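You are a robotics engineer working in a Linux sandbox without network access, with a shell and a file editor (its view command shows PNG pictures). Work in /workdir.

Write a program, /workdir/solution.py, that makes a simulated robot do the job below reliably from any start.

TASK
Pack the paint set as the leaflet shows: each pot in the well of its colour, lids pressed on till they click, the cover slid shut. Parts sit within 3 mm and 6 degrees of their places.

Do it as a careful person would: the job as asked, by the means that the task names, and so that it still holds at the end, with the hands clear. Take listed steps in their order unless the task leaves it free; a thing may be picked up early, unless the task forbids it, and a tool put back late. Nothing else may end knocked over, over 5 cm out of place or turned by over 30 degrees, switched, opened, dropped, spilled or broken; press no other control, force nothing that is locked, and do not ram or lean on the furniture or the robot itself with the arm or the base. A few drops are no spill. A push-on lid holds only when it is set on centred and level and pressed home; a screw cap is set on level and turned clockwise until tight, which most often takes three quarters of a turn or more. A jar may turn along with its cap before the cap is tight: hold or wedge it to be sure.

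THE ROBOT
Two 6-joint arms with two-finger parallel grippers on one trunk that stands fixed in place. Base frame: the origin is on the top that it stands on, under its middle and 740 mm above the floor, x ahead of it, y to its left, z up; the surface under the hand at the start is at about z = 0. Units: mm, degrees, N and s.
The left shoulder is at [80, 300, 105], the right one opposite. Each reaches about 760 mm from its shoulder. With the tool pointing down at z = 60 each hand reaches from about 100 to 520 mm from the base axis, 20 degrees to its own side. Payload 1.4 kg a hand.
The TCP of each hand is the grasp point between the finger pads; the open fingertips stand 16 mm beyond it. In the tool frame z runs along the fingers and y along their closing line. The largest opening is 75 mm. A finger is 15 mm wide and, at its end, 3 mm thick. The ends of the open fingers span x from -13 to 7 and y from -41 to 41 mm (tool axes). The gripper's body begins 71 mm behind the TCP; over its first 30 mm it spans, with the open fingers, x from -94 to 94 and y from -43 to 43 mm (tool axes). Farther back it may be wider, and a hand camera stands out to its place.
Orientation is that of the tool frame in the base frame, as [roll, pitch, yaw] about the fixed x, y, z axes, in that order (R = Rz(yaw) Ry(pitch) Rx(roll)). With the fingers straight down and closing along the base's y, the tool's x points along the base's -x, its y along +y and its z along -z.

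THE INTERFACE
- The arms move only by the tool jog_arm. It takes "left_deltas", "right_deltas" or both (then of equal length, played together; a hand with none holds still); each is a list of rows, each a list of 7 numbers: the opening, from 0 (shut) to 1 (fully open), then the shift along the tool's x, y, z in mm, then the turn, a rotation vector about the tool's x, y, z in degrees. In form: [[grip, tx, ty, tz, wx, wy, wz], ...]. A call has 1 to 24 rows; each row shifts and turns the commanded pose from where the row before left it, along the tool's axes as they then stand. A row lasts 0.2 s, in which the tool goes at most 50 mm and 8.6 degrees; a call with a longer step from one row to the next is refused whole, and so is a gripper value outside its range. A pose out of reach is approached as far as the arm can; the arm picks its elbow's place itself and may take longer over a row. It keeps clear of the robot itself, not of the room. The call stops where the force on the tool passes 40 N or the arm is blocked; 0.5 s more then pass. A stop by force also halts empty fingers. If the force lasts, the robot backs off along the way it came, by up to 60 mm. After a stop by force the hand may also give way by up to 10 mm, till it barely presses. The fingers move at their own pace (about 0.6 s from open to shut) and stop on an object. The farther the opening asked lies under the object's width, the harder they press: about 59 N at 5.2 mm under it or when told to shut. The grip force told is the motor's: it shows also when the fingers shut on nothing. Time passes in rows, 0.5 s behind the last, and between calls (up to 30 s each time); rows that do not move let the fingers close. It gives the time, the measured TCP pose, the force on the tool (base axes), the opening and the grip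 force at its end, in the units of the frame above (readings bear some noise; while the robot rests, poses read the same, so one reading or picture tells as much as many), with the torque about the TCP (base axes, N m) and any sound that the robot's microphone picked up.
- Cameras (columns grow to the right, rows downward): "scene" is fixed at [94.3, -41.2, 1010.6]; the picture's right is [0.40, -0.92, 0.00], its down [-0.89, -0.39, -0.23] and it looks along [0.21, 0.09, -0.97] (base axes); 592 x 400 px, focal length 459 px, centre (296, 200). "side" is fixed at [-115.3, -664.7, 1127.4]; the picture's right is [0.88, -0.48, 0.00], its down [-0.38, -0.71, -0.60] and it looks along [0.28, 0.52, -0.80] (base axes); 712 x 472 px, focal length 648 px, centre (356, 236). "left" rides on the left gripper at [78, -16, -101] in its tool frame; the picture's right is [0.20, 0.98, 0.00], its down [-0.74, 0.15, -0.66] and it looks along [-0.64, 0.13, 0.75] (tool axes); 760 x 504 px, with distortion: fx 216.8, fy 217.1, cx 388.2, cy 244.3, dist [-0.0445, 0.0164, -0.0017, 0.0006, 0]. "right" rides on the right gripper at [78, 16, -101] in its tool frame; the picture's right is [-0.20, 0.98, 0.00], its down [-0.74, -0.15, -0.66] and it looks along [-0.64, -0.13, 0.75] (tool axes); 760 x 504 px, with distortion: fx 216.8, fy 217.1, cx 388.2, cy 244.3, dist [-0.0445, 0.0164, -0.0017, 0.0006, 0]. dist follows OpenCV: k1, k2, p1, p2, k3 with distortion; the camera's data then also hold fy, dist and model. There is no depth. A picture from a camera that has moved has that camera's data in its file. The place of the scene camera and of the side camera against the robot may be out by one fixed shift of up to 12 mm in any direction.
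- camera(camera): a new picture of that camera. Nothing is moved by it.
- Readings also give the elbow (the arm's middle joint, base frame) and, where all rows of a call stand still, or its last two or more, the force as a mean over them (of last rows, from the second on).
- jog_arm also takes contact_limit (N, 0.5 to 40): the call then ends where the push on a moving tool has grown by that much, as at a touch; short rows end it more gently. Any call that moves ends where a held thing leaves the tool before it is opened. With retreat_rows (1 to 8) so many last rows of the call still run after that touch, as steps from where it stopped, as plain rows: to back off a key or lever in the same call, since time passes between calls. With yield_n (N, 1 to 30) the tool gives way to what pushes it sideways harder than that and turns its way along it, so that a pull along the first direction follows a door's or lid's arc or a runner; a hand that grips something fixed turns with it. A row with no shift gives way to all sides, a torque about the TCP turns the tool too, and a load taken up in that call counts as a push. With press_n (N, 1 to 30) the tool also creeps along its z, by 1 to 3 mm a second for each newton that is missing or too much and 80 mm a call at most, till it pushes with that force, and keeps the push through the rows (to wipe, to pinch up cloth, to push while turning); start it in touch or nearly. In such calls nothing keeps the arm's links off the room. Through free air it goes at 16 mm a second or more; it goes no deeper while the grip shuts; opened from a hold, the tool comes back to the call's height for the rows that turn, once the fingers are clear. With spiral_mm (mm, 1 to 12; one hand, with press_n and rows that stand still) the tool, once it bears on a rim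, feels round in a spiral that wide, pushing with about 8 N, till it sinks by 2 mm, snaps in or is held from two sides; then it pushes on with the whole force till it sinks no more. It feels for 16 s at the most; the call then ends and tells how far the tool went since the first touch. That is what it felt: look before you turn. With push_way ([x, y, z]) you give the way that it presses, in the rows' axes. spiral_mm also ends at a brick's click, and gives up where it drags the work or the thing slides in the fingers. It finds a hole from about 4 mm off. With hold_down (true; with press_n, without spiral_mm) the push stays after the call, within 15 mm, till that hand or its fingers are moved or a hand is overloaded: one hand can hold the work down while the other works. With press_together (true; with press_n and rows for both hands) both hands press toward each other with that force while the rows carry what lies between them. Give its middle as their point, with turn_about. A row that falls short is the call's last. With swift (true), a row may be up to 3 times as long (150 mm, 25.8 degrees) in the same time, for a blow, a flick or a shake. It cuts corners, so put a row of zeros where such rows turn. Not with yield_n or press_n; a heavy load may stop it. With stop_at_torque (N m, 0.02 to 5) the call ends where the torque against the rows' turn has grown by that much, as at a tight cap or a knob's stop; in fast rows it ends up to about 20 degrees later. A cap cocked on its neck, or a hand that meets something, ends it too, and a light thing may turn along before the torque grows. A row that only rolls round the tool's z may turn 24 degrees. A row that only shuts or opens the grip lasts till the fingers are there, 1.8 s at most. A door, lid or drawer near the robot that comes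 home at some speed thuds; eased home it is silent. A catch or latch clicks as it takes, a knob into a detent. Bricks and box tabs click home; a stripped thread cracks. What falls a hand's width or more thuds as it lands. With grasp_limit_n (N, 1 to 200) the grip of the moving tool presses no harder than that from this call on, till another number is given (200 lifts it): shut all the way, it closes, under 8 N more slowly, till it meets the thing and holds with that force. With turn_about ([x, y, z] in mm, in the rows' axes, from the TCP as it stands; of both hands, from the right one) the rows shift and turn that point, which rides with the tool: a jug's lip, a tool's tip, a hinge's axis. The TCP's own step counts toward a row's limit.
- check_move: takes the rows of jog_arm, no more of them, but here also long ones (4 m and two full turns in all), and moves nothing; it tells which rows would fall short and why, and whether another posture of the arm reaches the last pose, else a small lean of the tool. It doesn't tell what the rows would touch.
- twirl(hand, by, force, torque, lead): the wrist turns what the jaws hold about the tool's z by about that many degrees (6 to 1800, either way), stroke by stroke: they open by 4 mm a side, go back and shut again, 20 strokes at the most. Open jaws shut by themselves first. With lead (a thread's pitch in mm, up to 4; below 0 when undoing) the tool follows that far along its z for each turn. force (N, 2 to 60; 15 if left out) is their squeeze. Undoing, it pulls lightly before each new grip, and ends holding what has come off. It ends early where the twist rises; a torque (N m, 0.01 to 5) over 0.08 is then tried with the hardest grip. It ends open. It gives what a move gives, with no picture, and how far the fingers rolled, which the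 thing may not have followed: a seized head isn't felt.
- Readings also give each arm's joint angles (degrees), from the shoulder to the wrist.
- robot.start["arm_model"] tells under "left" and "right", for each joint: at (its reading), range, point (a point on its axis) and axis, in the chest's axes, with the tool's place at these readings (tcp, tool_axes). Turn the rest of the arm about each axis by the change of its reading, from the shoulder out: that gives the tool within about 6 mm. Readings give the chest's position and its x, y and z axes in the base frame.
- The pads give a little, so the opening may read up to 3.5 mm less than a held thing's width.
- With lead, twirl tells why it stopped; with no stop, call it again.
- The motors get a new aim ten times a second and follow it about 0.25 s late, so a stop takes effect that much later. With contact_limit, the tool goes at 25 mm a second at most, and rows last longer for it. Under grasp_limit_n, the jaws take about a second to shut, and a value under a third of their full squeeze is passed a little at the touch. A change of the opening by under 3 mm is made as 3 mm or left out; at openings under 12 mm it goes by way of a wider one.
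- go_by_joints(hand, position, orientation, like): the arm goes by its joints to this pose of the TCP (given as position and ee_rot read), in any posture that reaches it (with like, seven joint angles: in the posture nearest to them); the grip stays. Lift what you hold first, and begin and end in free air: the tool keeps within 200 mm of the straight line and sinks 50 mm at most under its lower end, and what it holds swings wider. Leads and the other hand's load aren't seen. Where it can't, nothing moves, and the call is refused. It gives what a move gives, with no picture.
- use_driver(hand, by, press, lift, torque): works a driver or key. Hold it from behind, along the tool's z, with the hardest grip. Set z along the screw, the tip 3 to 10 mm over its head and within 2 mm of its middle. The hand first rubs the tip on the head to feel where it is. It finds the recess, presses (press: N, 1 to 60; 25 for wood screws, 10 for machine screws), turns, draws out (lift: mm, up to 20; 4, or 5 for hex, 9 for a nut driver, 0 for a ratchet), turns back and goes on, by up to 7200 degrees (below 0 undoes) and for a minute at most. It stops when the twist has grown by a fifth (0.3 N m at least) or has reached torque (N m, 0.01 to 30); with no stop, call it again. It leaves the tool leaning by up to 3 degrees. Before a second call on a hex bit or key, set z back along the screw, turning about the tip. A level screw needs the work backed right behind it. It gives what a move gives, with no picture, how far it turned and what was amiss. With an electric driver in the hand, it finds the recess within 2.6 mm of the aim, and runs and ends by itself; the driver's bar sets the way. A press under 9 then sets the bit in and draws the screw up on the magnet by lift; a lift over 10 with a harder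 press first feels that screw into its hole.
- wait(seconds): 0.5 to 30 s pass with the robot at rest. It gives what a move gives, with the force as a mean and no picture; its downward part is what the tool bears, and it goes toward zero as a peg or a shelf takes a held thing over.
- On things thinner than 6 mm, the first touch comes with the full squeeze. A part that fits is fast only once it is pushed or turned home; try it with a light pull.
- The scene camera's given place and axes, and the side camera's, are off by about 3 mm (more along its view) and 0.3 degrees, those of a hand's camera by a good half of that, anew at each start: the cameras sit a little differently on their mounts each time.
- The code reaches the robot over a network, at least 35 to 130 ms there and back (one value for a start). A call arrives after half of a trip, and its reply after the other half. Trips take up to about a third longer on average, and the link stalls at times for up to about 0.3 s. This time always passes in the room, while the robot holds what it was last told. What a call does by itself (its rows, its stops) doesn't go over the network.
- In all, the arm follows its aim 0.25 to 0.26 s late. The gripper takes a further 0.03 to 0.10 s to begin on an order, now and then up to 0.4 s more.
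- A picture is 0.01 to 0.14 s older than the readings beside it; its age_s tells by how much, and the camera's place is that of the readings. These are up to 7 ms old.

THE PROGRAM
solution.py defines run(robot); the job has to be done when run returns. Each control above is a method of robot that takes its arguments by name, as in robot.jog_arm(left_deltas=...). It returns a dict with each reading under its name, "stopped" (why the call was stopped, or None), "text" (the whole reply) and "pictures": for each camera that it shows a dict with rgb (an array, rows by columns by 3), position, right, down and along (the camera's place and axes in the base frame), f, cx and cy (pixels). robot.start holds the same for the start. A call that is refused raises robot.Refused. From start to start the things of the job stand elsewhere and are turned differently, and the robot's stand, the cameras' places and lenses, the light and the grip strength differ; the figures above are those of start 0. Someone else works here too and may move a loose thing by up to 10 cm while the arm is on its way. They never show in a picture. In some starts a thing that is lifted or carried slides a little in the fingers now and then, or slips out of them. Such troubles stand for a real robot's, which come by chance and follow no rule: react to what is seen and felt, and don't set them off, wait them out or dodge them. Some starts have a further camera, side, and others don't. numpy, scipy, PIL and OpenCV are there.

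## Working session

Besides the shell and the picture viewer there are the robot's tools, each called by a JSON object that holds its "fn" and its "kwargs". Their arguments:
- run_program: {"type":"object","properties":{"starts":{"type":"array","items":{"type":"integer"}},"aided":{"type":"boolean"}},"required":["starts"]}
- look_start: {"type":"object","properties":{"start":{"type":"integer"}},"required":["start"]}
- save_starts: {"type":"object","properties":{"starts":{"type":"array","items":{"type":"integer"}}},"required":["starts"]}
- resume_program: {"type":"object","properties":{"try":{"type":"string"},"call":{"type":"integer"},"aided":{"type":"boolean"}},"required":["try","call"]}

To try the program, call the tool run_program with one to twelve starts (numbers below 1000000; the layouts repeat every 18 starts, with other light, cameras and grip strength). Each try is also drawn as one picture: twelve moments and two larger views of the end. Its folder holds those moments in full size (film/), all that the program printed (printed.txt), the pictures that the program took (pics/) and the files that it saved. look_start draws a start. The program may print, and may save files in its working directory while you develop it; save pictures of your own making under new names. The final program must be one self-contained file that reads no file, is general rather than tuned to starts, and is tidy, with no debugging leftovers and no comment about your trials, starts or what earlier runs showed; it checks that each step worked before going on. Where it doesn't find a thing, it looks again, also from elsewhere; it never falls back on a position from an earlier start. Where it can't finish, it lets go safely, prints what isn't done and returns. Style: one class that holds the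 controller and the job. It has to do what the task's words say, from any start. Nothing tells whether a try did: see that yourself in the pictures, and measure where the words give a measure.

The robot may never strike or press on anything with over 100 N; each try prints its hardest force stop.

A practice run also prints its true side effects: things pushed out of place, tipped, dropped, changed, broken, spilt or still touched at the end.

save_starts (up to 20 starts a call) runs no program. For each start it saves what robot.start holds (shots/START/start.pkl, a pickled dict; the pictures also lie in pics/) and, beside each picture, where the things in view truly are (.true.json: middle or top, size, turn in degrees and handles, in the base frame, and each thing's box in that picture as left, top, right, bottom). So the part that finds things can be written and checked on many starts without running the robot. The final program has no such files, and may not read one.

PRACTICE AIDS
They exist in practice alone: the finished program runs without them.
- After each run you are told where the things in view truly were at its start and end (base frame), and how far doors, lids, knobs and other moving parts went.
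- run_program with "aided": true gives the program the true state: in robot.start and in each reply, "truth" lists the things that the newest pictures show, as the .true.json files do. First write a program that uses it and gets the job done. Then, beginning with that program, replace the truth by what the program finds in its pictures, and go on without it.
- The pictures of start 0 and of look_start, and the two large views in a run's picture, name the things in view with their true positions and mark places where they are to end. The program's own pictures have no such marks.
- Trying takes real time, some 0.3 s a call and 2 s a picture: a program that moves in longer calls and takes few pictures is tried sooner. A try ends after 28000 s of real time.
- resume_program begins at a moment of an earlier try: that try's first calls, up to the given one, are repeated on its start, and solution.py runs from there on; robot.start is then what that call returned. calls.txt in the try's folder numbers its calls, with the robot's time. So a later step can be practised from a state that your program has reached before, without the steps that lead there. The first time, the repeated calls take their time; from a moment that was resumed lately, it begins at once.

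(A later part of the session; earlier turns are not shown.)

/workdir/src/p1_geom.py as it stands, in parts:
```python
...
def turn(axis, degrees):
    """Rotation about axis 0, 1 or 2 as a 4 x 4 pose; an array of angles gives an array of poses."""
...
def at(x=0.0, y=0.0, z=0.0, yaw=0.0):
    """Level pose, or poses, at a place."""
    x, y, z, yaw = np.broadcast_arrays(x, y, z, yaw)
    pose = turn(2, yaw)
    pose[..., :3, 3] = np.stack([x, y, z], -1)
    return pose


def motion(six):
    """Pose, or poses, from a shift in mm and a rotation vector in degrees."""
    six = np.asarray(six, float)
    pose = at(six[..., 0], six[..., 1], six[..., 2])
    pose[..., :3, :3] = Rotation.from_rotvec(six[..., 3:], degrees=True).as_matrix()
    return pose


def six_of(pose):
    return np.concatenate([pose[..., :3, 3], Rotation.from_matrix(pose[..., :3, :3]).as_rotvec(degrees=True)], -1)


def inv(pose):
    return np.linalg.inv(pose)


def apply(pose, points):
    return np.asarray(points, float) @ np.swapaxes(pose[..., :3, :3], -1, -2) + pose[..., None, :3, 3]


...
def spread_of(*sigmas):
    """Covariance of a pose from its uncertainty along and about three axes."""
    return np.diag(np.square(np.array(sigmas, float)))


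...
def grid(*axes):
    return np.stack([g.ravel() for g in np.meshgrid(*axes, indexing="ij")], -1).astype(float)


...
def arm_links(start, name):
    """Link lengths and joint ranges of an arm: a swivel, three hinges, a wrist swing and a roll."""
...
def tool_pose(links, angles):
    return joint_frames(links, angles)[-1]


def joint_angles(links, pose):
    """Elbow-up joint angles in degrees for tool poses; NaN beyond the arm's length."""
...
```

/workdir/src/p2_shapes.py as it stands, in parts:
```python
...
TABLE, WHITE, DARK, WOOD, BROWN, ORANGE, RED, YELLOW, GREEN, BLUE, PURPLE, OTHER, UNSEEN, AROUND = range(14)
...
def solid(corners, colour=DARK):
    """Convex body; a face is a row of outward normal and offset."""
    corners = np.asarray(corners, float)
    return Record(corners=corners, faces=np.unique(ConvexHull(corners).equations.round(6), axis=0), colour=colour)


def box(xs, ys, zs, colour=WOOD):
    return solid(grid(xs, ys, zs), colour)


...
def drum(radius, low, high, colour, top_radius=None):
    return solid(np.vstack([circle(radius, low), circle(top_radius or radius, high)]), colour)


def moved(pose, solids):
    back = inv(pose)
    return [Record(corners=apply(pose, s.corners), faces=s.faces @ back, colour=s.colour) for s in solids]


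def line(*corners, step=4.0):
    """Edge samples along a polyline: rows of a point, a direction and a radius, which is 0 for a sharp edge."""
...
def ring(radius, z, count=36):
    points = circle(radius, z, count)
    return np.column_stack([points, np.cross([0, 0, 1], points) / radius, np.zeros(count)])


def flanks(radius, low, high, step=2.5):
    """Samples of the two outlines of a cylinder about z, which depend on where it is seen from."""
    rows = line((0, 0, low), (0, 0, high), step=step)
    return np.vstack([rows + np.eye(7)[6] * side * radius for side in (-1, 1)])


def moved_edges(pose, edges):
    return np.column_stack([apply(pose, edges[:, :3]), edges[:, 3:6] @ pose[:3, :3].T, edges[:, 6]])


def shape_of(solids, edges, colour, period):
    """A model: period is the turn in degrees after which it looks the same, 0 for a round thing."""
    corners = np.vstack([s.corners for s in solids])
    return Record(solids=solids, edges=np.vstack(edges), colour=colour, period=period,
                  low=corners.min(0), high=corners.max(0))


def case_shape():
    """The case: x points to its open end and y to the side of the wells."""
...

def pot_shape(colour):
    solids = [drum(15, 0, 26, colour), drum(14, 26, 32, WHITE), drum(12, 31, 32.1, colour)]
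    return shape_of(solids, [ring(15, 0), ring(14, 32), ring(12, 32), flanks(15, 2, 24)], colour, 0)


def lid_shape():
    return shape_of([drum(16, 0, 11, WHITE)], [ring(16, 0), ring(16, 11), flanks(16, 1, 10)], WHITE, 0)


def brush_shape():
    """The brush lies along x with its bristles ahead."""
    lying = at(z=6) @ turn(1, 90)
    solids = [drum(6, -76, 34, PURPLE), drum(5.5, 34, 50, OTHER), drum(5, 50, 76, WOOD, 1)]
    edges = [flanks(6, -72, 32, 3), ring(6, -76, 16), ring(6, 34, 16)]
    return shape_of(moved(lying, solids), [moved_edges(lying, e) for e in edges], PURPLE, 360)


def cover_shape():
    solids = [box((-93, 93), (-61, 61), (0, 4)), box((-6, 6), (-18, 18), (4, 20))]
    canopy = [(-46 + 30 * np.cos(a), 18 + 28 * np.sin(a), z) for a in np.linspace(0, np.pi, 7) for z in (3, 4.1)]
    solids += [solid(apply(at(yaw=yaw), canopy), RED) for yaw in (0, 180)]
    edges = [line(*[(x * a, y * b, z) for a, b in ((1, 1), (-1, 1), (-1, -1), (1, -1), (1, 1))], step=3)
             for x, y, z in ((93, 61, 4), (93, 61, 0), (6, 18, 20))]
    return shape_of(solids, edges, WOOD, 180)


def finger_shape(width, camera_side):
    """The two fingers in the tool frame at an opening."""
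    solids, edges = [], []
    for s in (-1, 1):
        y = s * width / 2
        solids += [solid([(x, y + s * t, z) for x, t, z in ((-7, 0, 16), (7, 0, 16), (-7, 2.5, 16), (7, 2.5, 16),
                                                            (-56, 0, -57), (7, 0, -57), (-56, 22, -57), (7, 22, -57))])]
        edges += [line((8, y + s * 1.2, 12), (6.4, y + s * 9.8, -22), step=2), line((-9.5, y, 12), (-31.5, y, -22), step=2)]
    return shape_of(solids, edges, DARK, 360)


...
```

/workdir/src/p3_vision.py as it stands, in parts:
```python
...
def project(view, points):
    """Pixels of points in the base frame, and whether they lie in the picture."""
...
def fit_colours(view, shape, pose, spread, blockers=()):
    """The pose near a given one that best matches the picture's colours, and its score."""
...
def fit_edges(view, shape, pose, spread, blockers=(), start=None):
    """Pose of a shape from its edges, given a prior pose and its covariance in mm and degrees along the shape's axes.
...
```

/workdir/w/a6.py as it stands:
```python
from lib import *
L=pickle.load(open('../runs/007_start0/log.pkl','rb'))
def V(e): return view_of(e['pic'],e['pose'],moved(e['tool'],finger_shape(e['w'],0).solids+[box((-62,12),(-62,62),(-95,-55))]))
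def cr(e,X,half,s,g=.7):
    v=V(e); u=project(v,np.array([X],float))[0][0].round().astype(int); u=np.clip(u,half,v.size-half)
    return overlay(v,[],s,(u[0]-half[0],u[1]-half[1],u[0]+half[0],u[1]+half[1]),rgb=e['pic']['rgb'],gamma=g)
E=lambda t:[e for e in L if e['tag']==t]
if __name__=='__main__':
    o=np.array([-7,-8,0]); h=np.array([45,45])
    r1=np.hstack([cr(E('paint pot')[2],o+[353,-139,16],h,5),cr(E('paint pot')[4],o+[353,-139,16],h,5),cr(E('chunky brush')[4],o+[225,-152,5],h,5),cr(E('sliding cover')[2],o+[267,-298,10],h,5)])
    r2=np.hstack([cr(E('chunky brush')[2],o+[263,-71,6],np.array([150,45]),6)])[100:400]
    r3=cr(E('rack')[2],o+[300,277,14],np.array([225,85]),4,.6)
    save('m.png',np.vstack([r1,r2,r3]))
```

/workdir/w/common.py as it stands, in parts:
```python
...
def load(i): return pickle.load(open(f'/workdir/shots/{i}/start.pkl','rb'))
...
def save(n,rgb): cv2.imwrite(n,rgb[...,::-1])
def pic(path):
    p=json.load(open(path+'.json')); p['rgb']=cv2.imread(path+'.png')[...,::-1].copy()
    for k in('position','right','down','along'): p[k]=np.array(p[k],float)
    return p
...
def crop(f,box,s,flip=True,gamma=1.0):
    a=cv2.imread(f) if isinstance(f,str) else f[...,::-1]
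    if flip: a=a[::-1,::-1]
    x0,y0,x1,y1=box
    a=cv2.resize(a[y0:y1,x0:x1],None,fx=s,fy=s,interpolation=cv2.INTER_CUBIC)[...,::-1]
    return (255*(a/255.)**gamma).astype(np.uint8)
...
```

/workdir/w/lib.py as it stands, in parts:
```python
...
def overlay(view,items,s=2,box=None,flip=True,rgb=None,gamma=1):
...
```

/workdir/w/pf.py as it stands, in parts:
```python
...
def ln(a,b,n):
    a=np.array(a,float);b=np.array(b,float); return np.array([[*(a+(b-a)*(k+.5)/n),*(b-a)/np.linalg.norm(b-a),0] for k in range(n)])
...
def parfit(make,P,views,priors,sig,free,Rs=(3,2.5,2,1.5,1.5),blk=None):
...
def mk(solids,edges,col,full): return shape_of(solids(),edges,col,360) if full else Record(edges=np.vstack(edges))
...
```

View /workdir/w/m.png

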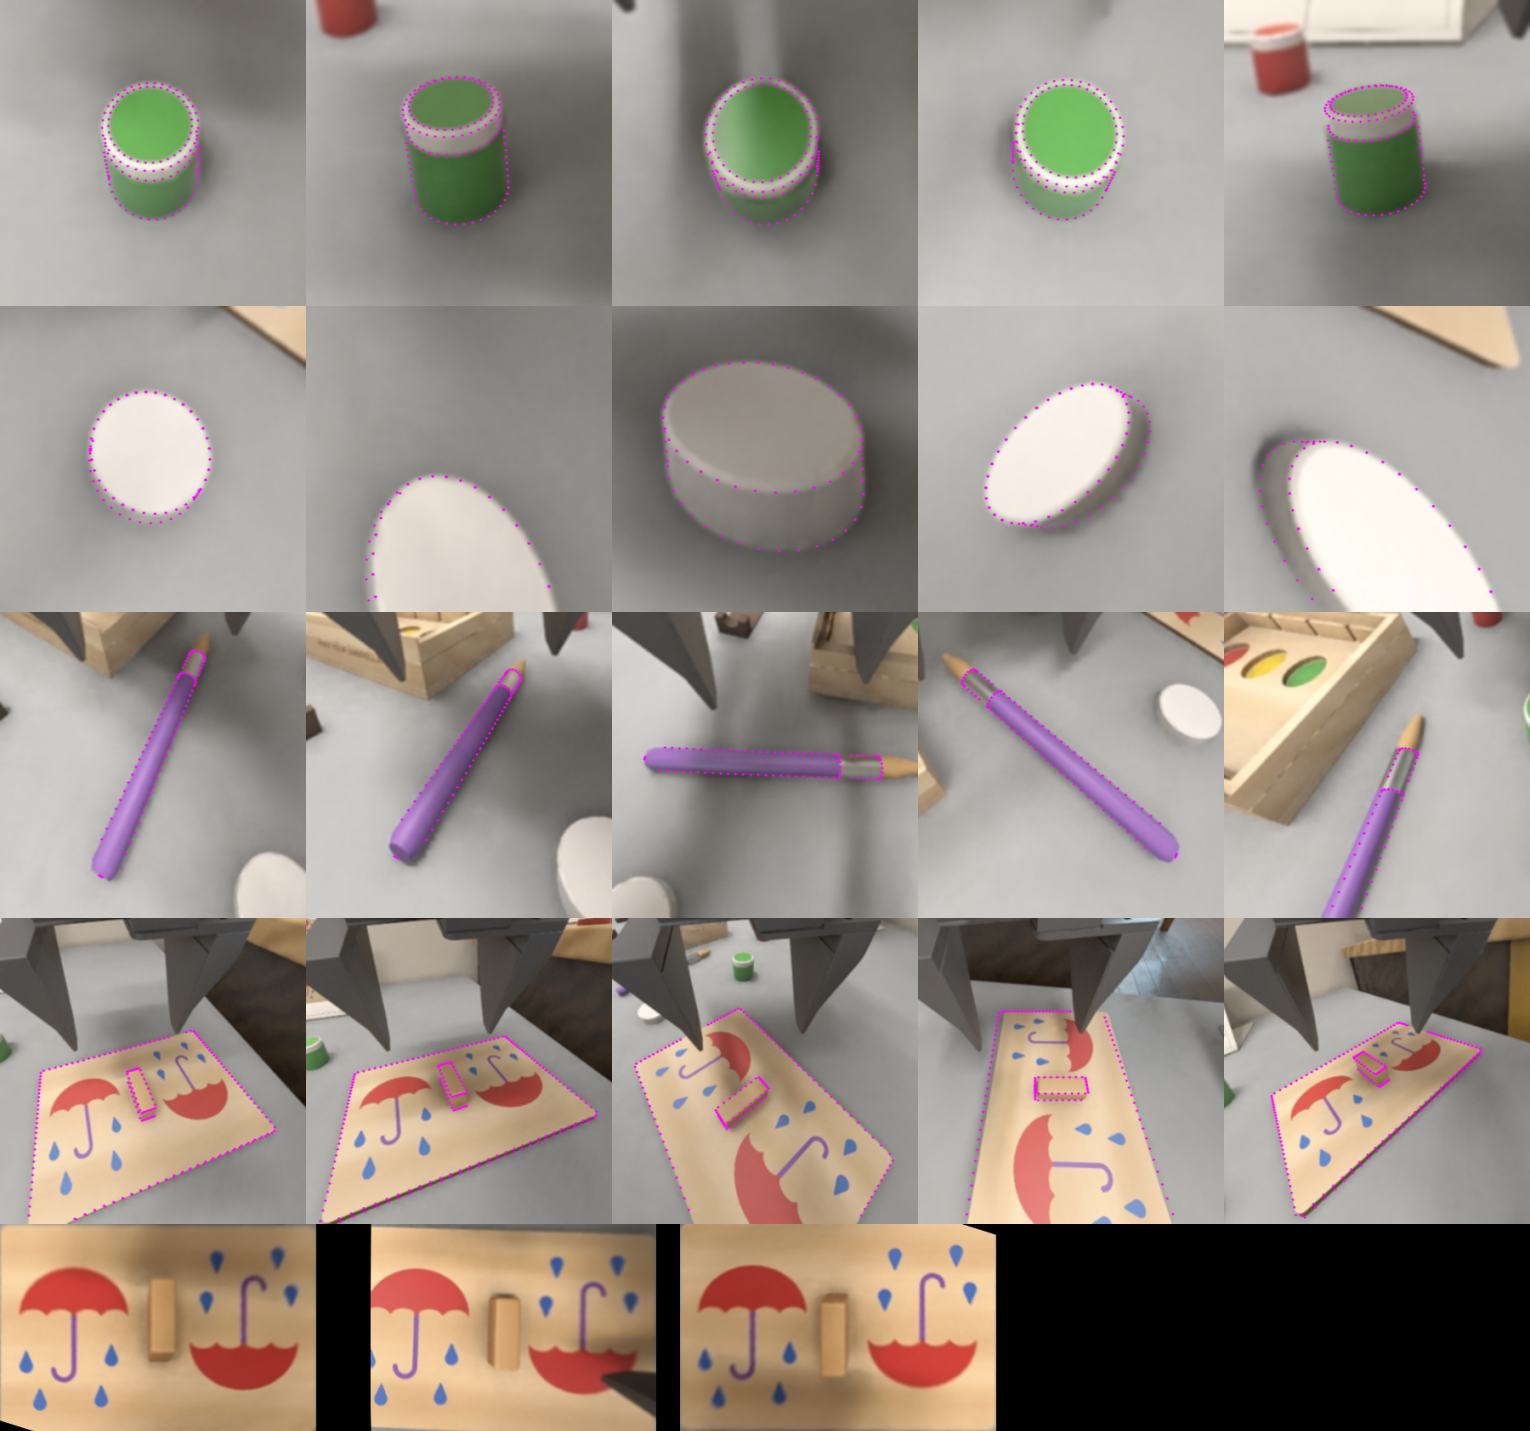

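```bash
cd /workdir/w; python - <<'E'
s=open('../src/p2_shapes.py').read()
a=s.index('def pot_shape'); b=s.index('def finger_shape')
s=s[:a]+'''def pot_shape(colour):
    solids = [drum(15, 0, 25, colour), drum(14.2, 25, 31.1, WHITE), drum(12.5, 31, 32, colour)]
    edges = [ring(15, 0), ring(14.25, 24.8), ring(14.45, 31.1), ring(12.55, 32), flanks(15, 2, 23)]
    return shape_of(solids, edges, colour, 0)


def lid_shape():
    return shape_of([drum(16, 0, 10, WHITE)], [ring(16.05, 0), ring(16.05, 10, 48), flanks(16, 1, 9)], WHITE, 0)


def brush_shape():
    """The brush lies along x with its bristles ahead."""
    lying = at(z=6) @ turn(1, 90)
    solids = [drum(5.8, -75, 28.5, PURPLE), drum(5.6, 28.5, 50.5, OTHER), drum(5.8, 50.5, 76, WOOD, 2.5)]
    edges = [flanks(5.9, -69, 49, 3), ring(5.9, 28.5, 20), ring(5.8, 50.5, 20), ring(3.8, -75.5, 16), ring(1.8, 75.5, 8)]
    return shape_of(moved(lying, solids), [moved_edges(lying, e) for e in edges], PURPLE, 360)


def cover_shape():
    solids = [box((-93, 93), (-61, 61), (0, 3.8)), box((-6.2, 6.2), (-20, 20), (3.8, 19))]
    canopy = [(-50 + 31 * np.cos(a), 11 + 24 * np.sin(a), z) for a in np.linspace(0, np.pi, 7) for z in (3, 3.9)]
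    solids += [solid(apply(at(yaw=yaw), canopy), RED) for yaw in (0, 180)]
    edges = [line(*[(x * a, y * b, z) for a, b in ((1, 1), (-1, 1), (-1, -1), (1, -1), (1, 1))], step=3)
             for x, y, z in ((93, 61, 3.8), (93, 61, 0), (6.4, 20.1, 19))]
    return shape_of(solids, edges, WOOD, 180)


'''+s[b:]
open('../src/p2_shapes.py','w').write(s)
E
cat > a7.py <<'E'
from a6 import *
start=load(0); links={h:arm_links(start,h) for h in('left','right')}
off={'left':np.array([-1.34,-0.03,0.63,0.7,0.58,3.31]),'right':np.array([-0.78,-1.2,3.21,0.47,-0.11,-1.47])}
D=[];C=case_shape();K=cover_shape()
for i,e in enumerate(L):
    if e['tag']=='fric' or e['arm']!='right': continue
    v=V(e); q=joint_angles(links['right'],e['tool'])-(0 if e['tag']=='calib' else off['right'])
    for name,S,pr in(('case',C,at(312,75,0,-85)),('cover',K,at(252,-303,0,-83))):
        sp=spread_of(12,12,8,2,2,2); p,sc=fit_colours(v,S,pr,sp); f=fit_edges(v,S,pr,sp,start=p)
        if f.share>.7 and np.sqrt(np.diag(f.spread)[2:5]).max()<.6 and f.count>100: D.append((name,q,inv(e['tool'])@f.pose,np.sqrt(np.diag(f.spread))))
pickle.dump(D,open('D7.pkl','wb'))
def feats(q):
    a=np.radians(q); p=a[1]+a[2]+a[3]
    return np.array([[0,np.cos(a[1]),0,0,0,0],[0,np.cos(a[1]+a[2]),0,0,0,0],[0,0,np.cos(a[1]+a[2]),0,0,0],[0,np.sin(p),0,0,0,0],[0,0,np.sin(p),0,0,0],[0,0,0,np.sin(p),0,0],[0,0,0,np.cos(a[5]),0,0],[0,0,0,0,np.sin(a[5]),0]])
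for name,ng,nm in(('off',0,0),('off+grav',8,0),('off+mount',0,6),('all',8,6)):
    def f(x,show=False):
        out=[]
        for n,q,seen,sd in D:
            o=x[6:9] if n=='case' else x[9:12]; Mt=motion(x[20:26]) if nm else np.eye(4)
            d=six_of(inv(at(o[0],o[1],0,o[2]))@tool_pose(links['right'],q+x[:6]+x[12:12+ng]@feats(q)[:ng])@Mt@seen); out.append(d if show else d/np.hypot(sd*2,[1,1,1,.2,.2,.2]))
        return np.array(out) if show else np.r_[np.concatenate(out),x[:6]/4,x[12:20]/2,x[20:26]/[2,2,2,.3,.3,.3]]
    r=least_squares(f,np.r_[np.zeros(6),312,75,-85,252,-303,-83,np.zeros(14)],loss='soft_l1'); R=f(r.x,True)
    print(name,len(D),r.x[:6],r.x[12:12+ng],r.x[20:20+nm],'rms',np.sqrt((R**2).mean(0)),r.x[6:12])
    if name=='off': print(np.c_[[d[1] for d in D],R].round(1)[::2])
E
python a7.py
```

```text
off 30 [ 0.    0.27  0.66  1.34  0.2  -1.34] [] [] rms [1.31 1.63 1.46 0.42 0.35 0.2 ] [ 309.28   84.    -84.45  258.91 -298.2   -82.73]
[[  55.4  -62.6   54.1   -1.4    0.2    0.1   -1.6   -0.3    2.     0.1    0.3    0.1]
 [  52.   -62.3   56.1    5.9    0.   -54.4    1.6    0.4    1.    -0.2    0.3   -0.1]
 [  56.8  -70.    64.6  -24.4   -0.3    0.1   -3.4   -0.2    3.6    0.1    0.8   -0. ]
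 [  55.7  -60.7   53.7    7.5   -9.9  -93.3    2.2    0.5    1.7   -0.1    0.2    0. ]
 [  29.4  -75.    79.7  -16.9    0.2    1.4    0.7   -0.3   -2.5   -0.2   -0.2    0. ]
 [  19.1  -67.9   75.9  -10.3    0.1  -58.2    1.    -0.4   -1.2   -0.3   -0.4    0.1]
 [  42.7  -99.1  108.4  -21.5    0.1    1.8   -0.5    0.7   -0.2   -0.1   -0.1   -0. ]
 [  42.9 -123.1  128.5  -36.    -0.3    0.8   -1.8    0.1    0.6   -0.3    0.1   -0.3]
 [  28.2  -88.7  104.6  -16.5   -0.4  -54.4    2.4    0.2   -2.2   -0.3   -0.1   -0.1]
 [  39.4 -131.4  131.7  -31.5   -0.1  -11.4   -0.6    1.6   -0.3   -0.6    0.1    0. ]
 [  49.8  -80.5   90.4  -22.6    0.2    1.9    0.6    0.4    0.6   -0.3    0.3   -0.1]
 [  60.8  -73.    86.   -14.8   -0.4   60.3   -1.7   -3.7    2.1   -0.2    0.4    0.3]
 [  38.6  -73.    86.7  -16.4    0.3  -57.2   -0.6   -0.2   -0.5   -0.3    0.     0. ]
 [   1.8 -122.2  125.5  -30.6    0.     1.6    1.2    0.5   -1.    -0.6   -0.6   -0.2]
 [ -14.6  -93.8  108.1  -17.2   -0.1  -53.     1.6   -2.    -2.2   -1.1   -0.6    0. ]]
off+grav 30 [ 0.   -0.51  0.98  1.18  0.08 -1.42] [ 1.11  0.15  0.1   0.32 -0.55 -0.78  0.12 -0.29] [] rms [0.63 0.96 1.19 0.32 0.34 0.22] [ 307.61   81.75  -84.54  256.75 -299.02  -82.82]
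off+mount 30 [ 0.    0.72  0.63  1.03  0.16 -1.32] [] [ 2.37 -0.27 -2.39 -0.15 -0.15  0.01] rms [1.   0.67 1.11 0.44 0.36 0.19] [ 308.45   83.46  -84.42  257.69 -298.22  -82.71]
all 30 [-0.   -0.34  0.64  1.25  0.07 -1.34] [ 0.94  0.27  0.26  0.02 -0.29 -0.68  0.01 -0.14] [ 1.43 -0.26 -0.58 -0.12 -0.11  0.01] rms [0.69 0.8  1.12 0.3  0.34 0.21] [ 307.61   81.86  -84.47  256.76 -299.01  -82.75]
```

```bash
cd /workdir/w; cat > pf2.py <<'E'
from pf import *
def rack(g,full=True):
    e=[ln((g.x0,g.y0,g.h),(g.x1,g.y0,g.h),30),ln((g.x0,g.y1,g.h),(g.x1,g.y1,g.h),30),ln((g.x0,g.y0,g.h),(g.x0,g.y1,g.h),30),ln((g.x1,g.y0,g.h),(g.x1,g.y1,g.h),30)]
    for y in(-35,-70,-105):
        for a,b,n in((-g.hs,g.n0,5),(g.n1,g.hs,24)):
            e+=[ln((a,y+s*g.t,25),(b,y+s*g.t,25),n) for s in(-1,1)]+[ln((x,y-1.3,25),(x,y+1.3,25),3) for x in(a,b)]
        e+=[ln((-56,y+s*g.t,g.h),(56,y+s*g.t,g.h),16) for s in(-1,1)]+[ln((u*g.hs,y+s*g.t,14),(u*g.hs,y+s*g.t,24),4) for s in(-1,1) for u in(-1,1)]
    for a,b in((-g.hl,-43-g.w),(-43+g.w,-g.w),(g.w,43-g.w),(43+g.w,g.hl)):
        e+=[ln((a,s*g.t,25),(b,s*g.t,25),10) for s in(-1,1)]+[ln((x,-1.3,25),(x,1.3,25),3) for x in(a,b)]
    return mk(lambda:[box((g.x0,g.x1),(g.y0,g.y1),(0,g.h),BROWN),box((-87.5,87.5),(-2,2),(g.h,25))]+[box((-57.5,57.5),(y-2,y+2),(g.h,25),ORANGE) for y in(-35,-70,-105)],e,BROWN,full)
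P=dict(x0=-97,x1=97,y0=-117,y1=12,h=12,t=2,hs=57.5,hl=87.5,n0=-46,n1=-30,w=4)
vs=[V(e) for e in E('rack')]; S=rack(Record(**P)); pr=[fit_edges(v,S,at(298,303,0,-1),spread_of(5,5,3,.5,.5,1)).pose for v in vs]
S,ps=parfit(rack,P,vs,pr,(4,4,3,.6,.6,1),list(P),Rs=(7,5,3,2.5,2,1.5))
ims=[overlay(vs[k],[(S,ps[k])],2,(130,0,580,300),gamma=.6) for k in(0,5)]
# side elevations
def elev(v,p,y,x0,x1,s=7):
    g=grid(np.arange(28,8,-1/s),np.arange(x0,x1,1/s),[y])[:,[1,2,0]]; u=project(v,apply(p,g))[0].reshape(20*s,-1,2).astype(np.float32); im=(255*(cv2.remap(v.rgb,u,None,2).clip(0,255)/255)**.6).astype(np.uint8)
    for x in range(x0,x1,5): im[:8+6*(x%10==0),(x-x0)*s]=255
    for z in range(10,28,5): im[(28-z)*s,:10]=255
    return im
e=np.vstack([np.hstack([elev(vs[2],ps[2],-33,-65,0),elev(vs[3],ps[3],2,-55,10)])]); e=np.pad(e,((0,0),(0,1800-e.shape[1]),(0,0)))
save('m.png',np.vstack([np.hstack(ims),e,np.pad(crop('../runs/003_start0/pics/014_left.png',(0,300,200,440),6),((0,0),(0,600),(0,0)))]))
E
python pf2.py
```

```text
{'x0': -97.09, 'x1': 97.08, 'y0': -115.98, 'y1': 12.06, 'h': 9.73, 't': 2.16, 'hs': 57.58, 'hl': 87.68, 'n0': -44.52, 'n1': -29.52, 'w': 3.62} med 0.11
[[295.2  292.52 294.35 291.08 291.61 294.9 ]
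 [305.79 308.74 303.02 304.61 308.53 306.82]
 [ -0.82  -1.03  -0.49  -1.74  -2.83  -0.24]]
```

View /workdir/w/m.png

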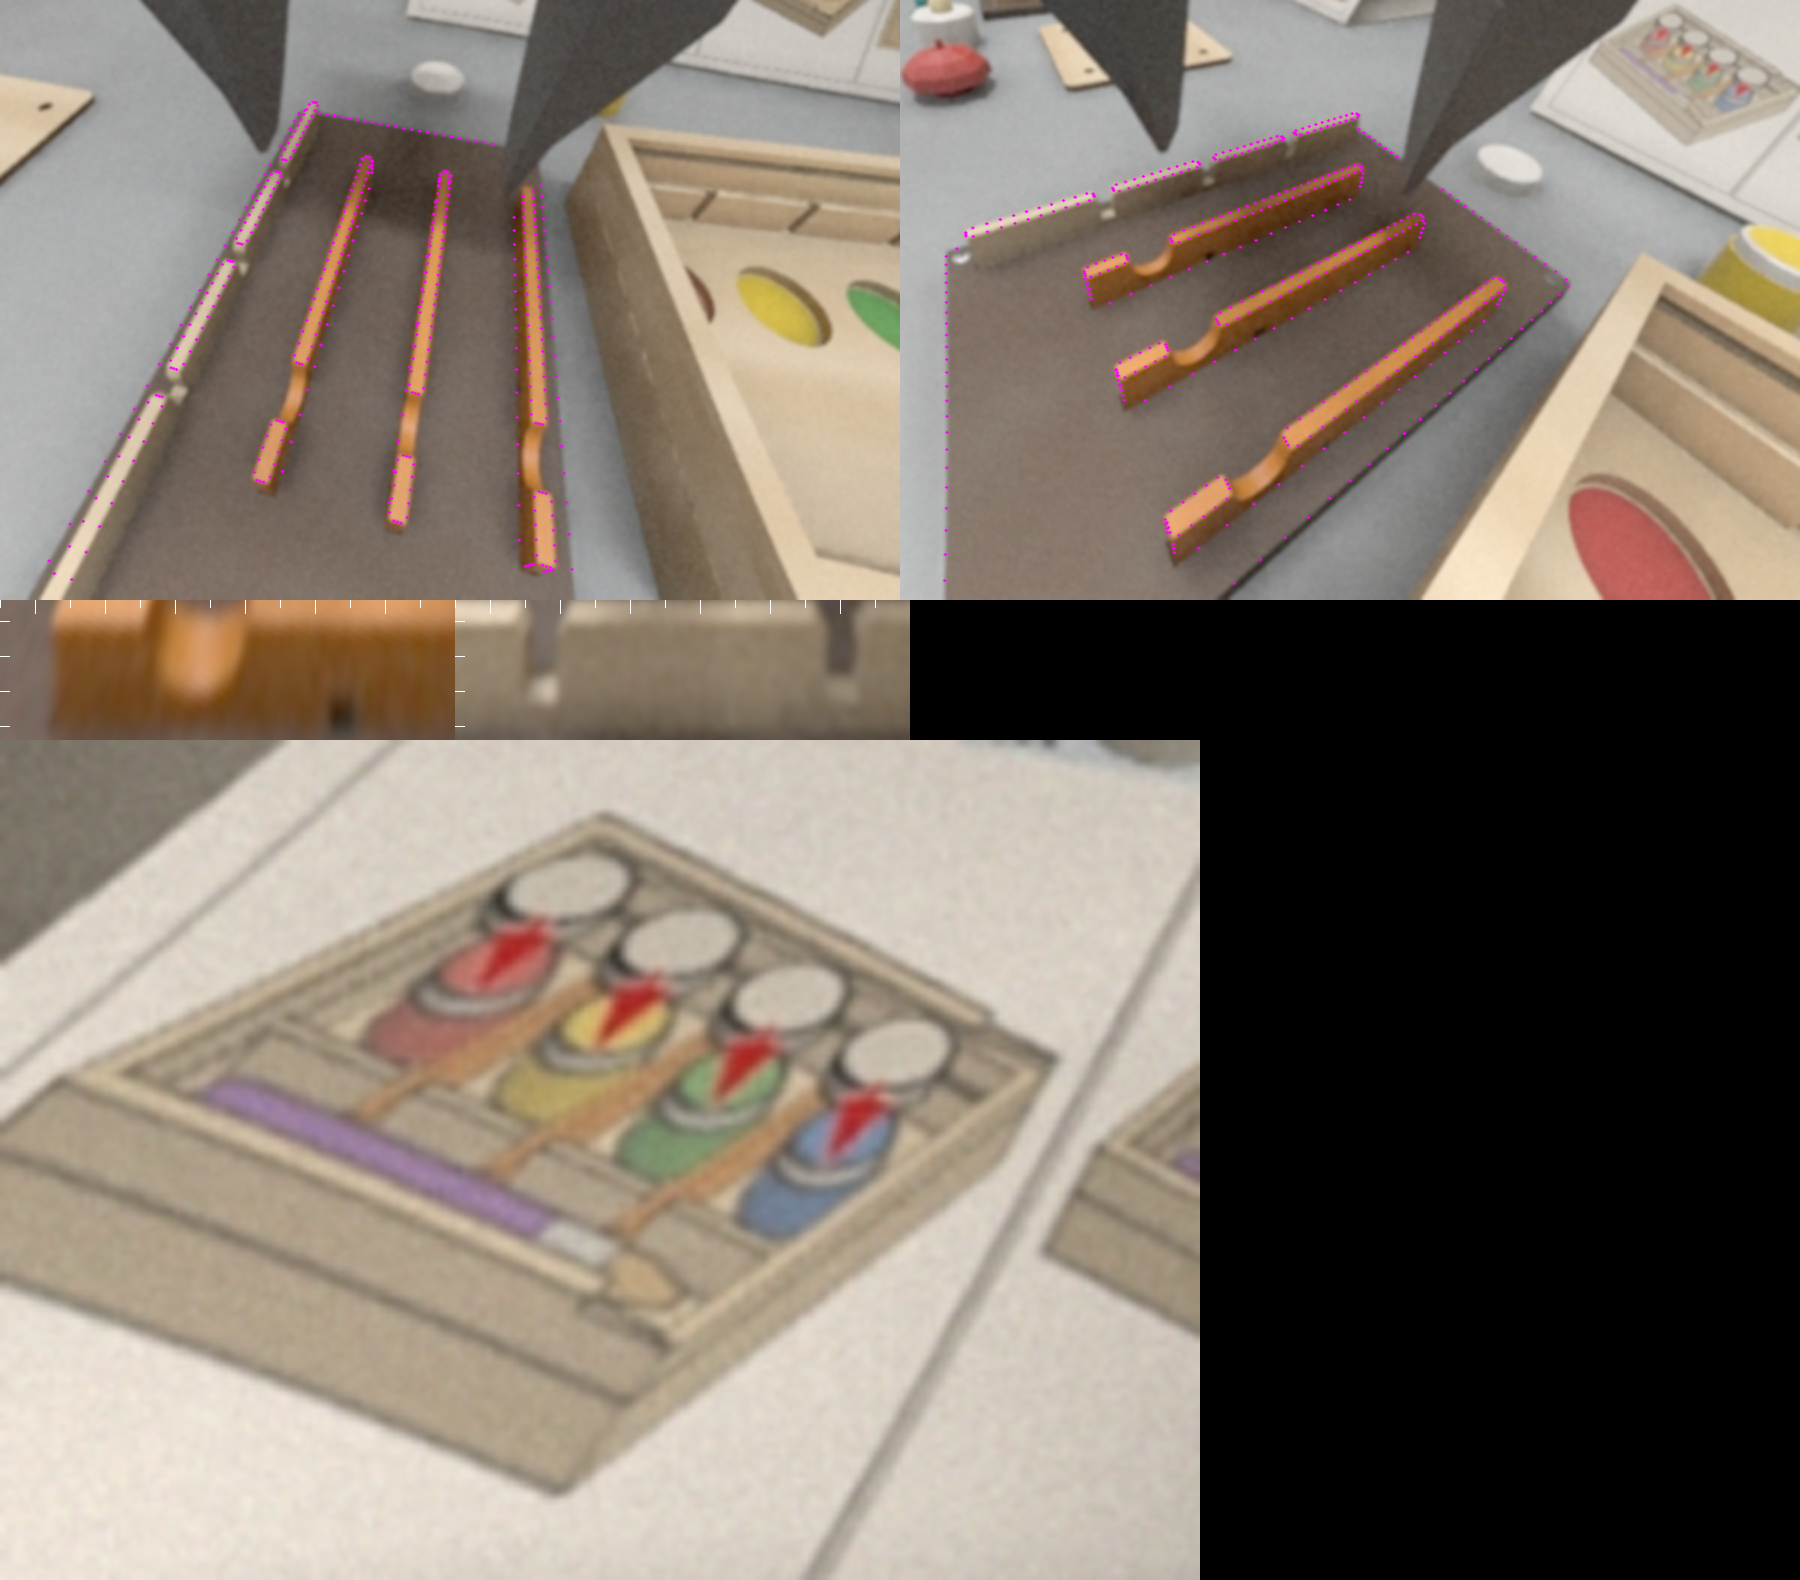

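```bash
cd /workdir/w; cat > a8.py <<'E'
from lib import *
p=pic('../runs/003_start0/pics/014_left'); K=np.array([[p['f'],0,p['cx']],[0,p['fy'],p['cy']],[0,0,1]])
def un(u):
    u=np.array(u,float).reshape(-1,2); u=np.c_[759-((u[:,0]+.5)/6-.5),503-(300+(u[:,1]-740+.5)/6-.5)]
    return cv2.undistortPoints(u[:,None],K,np.array(p['dist']))[:,0]*217*6
X=np.array([(-95,65,53),(66,65,53),(95,65,49),(-95,-65,53),(95,-65,0),(95,-65,49),(-64.5,20,39),(-21.5,20,39),(21.5,20,39),(64.5,20,39),(95,-65,30),(-43,-29.5,32),(0,-29.5,32),(43,-29.5,32)],float)
U=un([(604,814),(993,1014),(1058,1058),(66,1078),(560,1495),(672,1345),(500,965),(617,1023),(730,1078),(843,1138),(630,1402),(362,1108),(492,1168),(622,1226)])
pr=lambda x,X:(lambda h:h[:,:2]/h[:,2:])(np.c_[X,np.ones(len(X))]@np.r_[x,1].reshape(3,4).T)
A=np.linalg.lstsq(np.c_[X,np.ones(len(X))],U,rcond=None)[0]
r=least_squares(lambda x:(pr(x,X)-U).ravel(),np.r_[A.T.ravel(),0,0,0],x_scale='jac',loss='soft_l1',f_scale=4); print(r.fun.round(0))
for n,u,z in(('end',(207,1093),27),('ferrule',(552,1222),31),('bristle',(616,1250),31),('tip',(690,1300),27)):
    s=least_squares(lambda v:(pr(r.x,np.array([[v[0],v[1],z]]))-un([u])).ravel(),[0,-37]); print(n,s.x)
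E
python a8.py
```

```text
[ 4. -1.  0. -0.  1. -2. -2.  3. -1.  2. -0. -1. -4.  0. -3.  3. -4.  3. -2.  7. -0.  0.  3. -8.  3. -5.  8. -4.]
end [-80.07 -34.28]
ferrule [ 27.48 -33.41]
bristle [ 48.91 -33.  ]
tip [ 77.47 -32.98]
```

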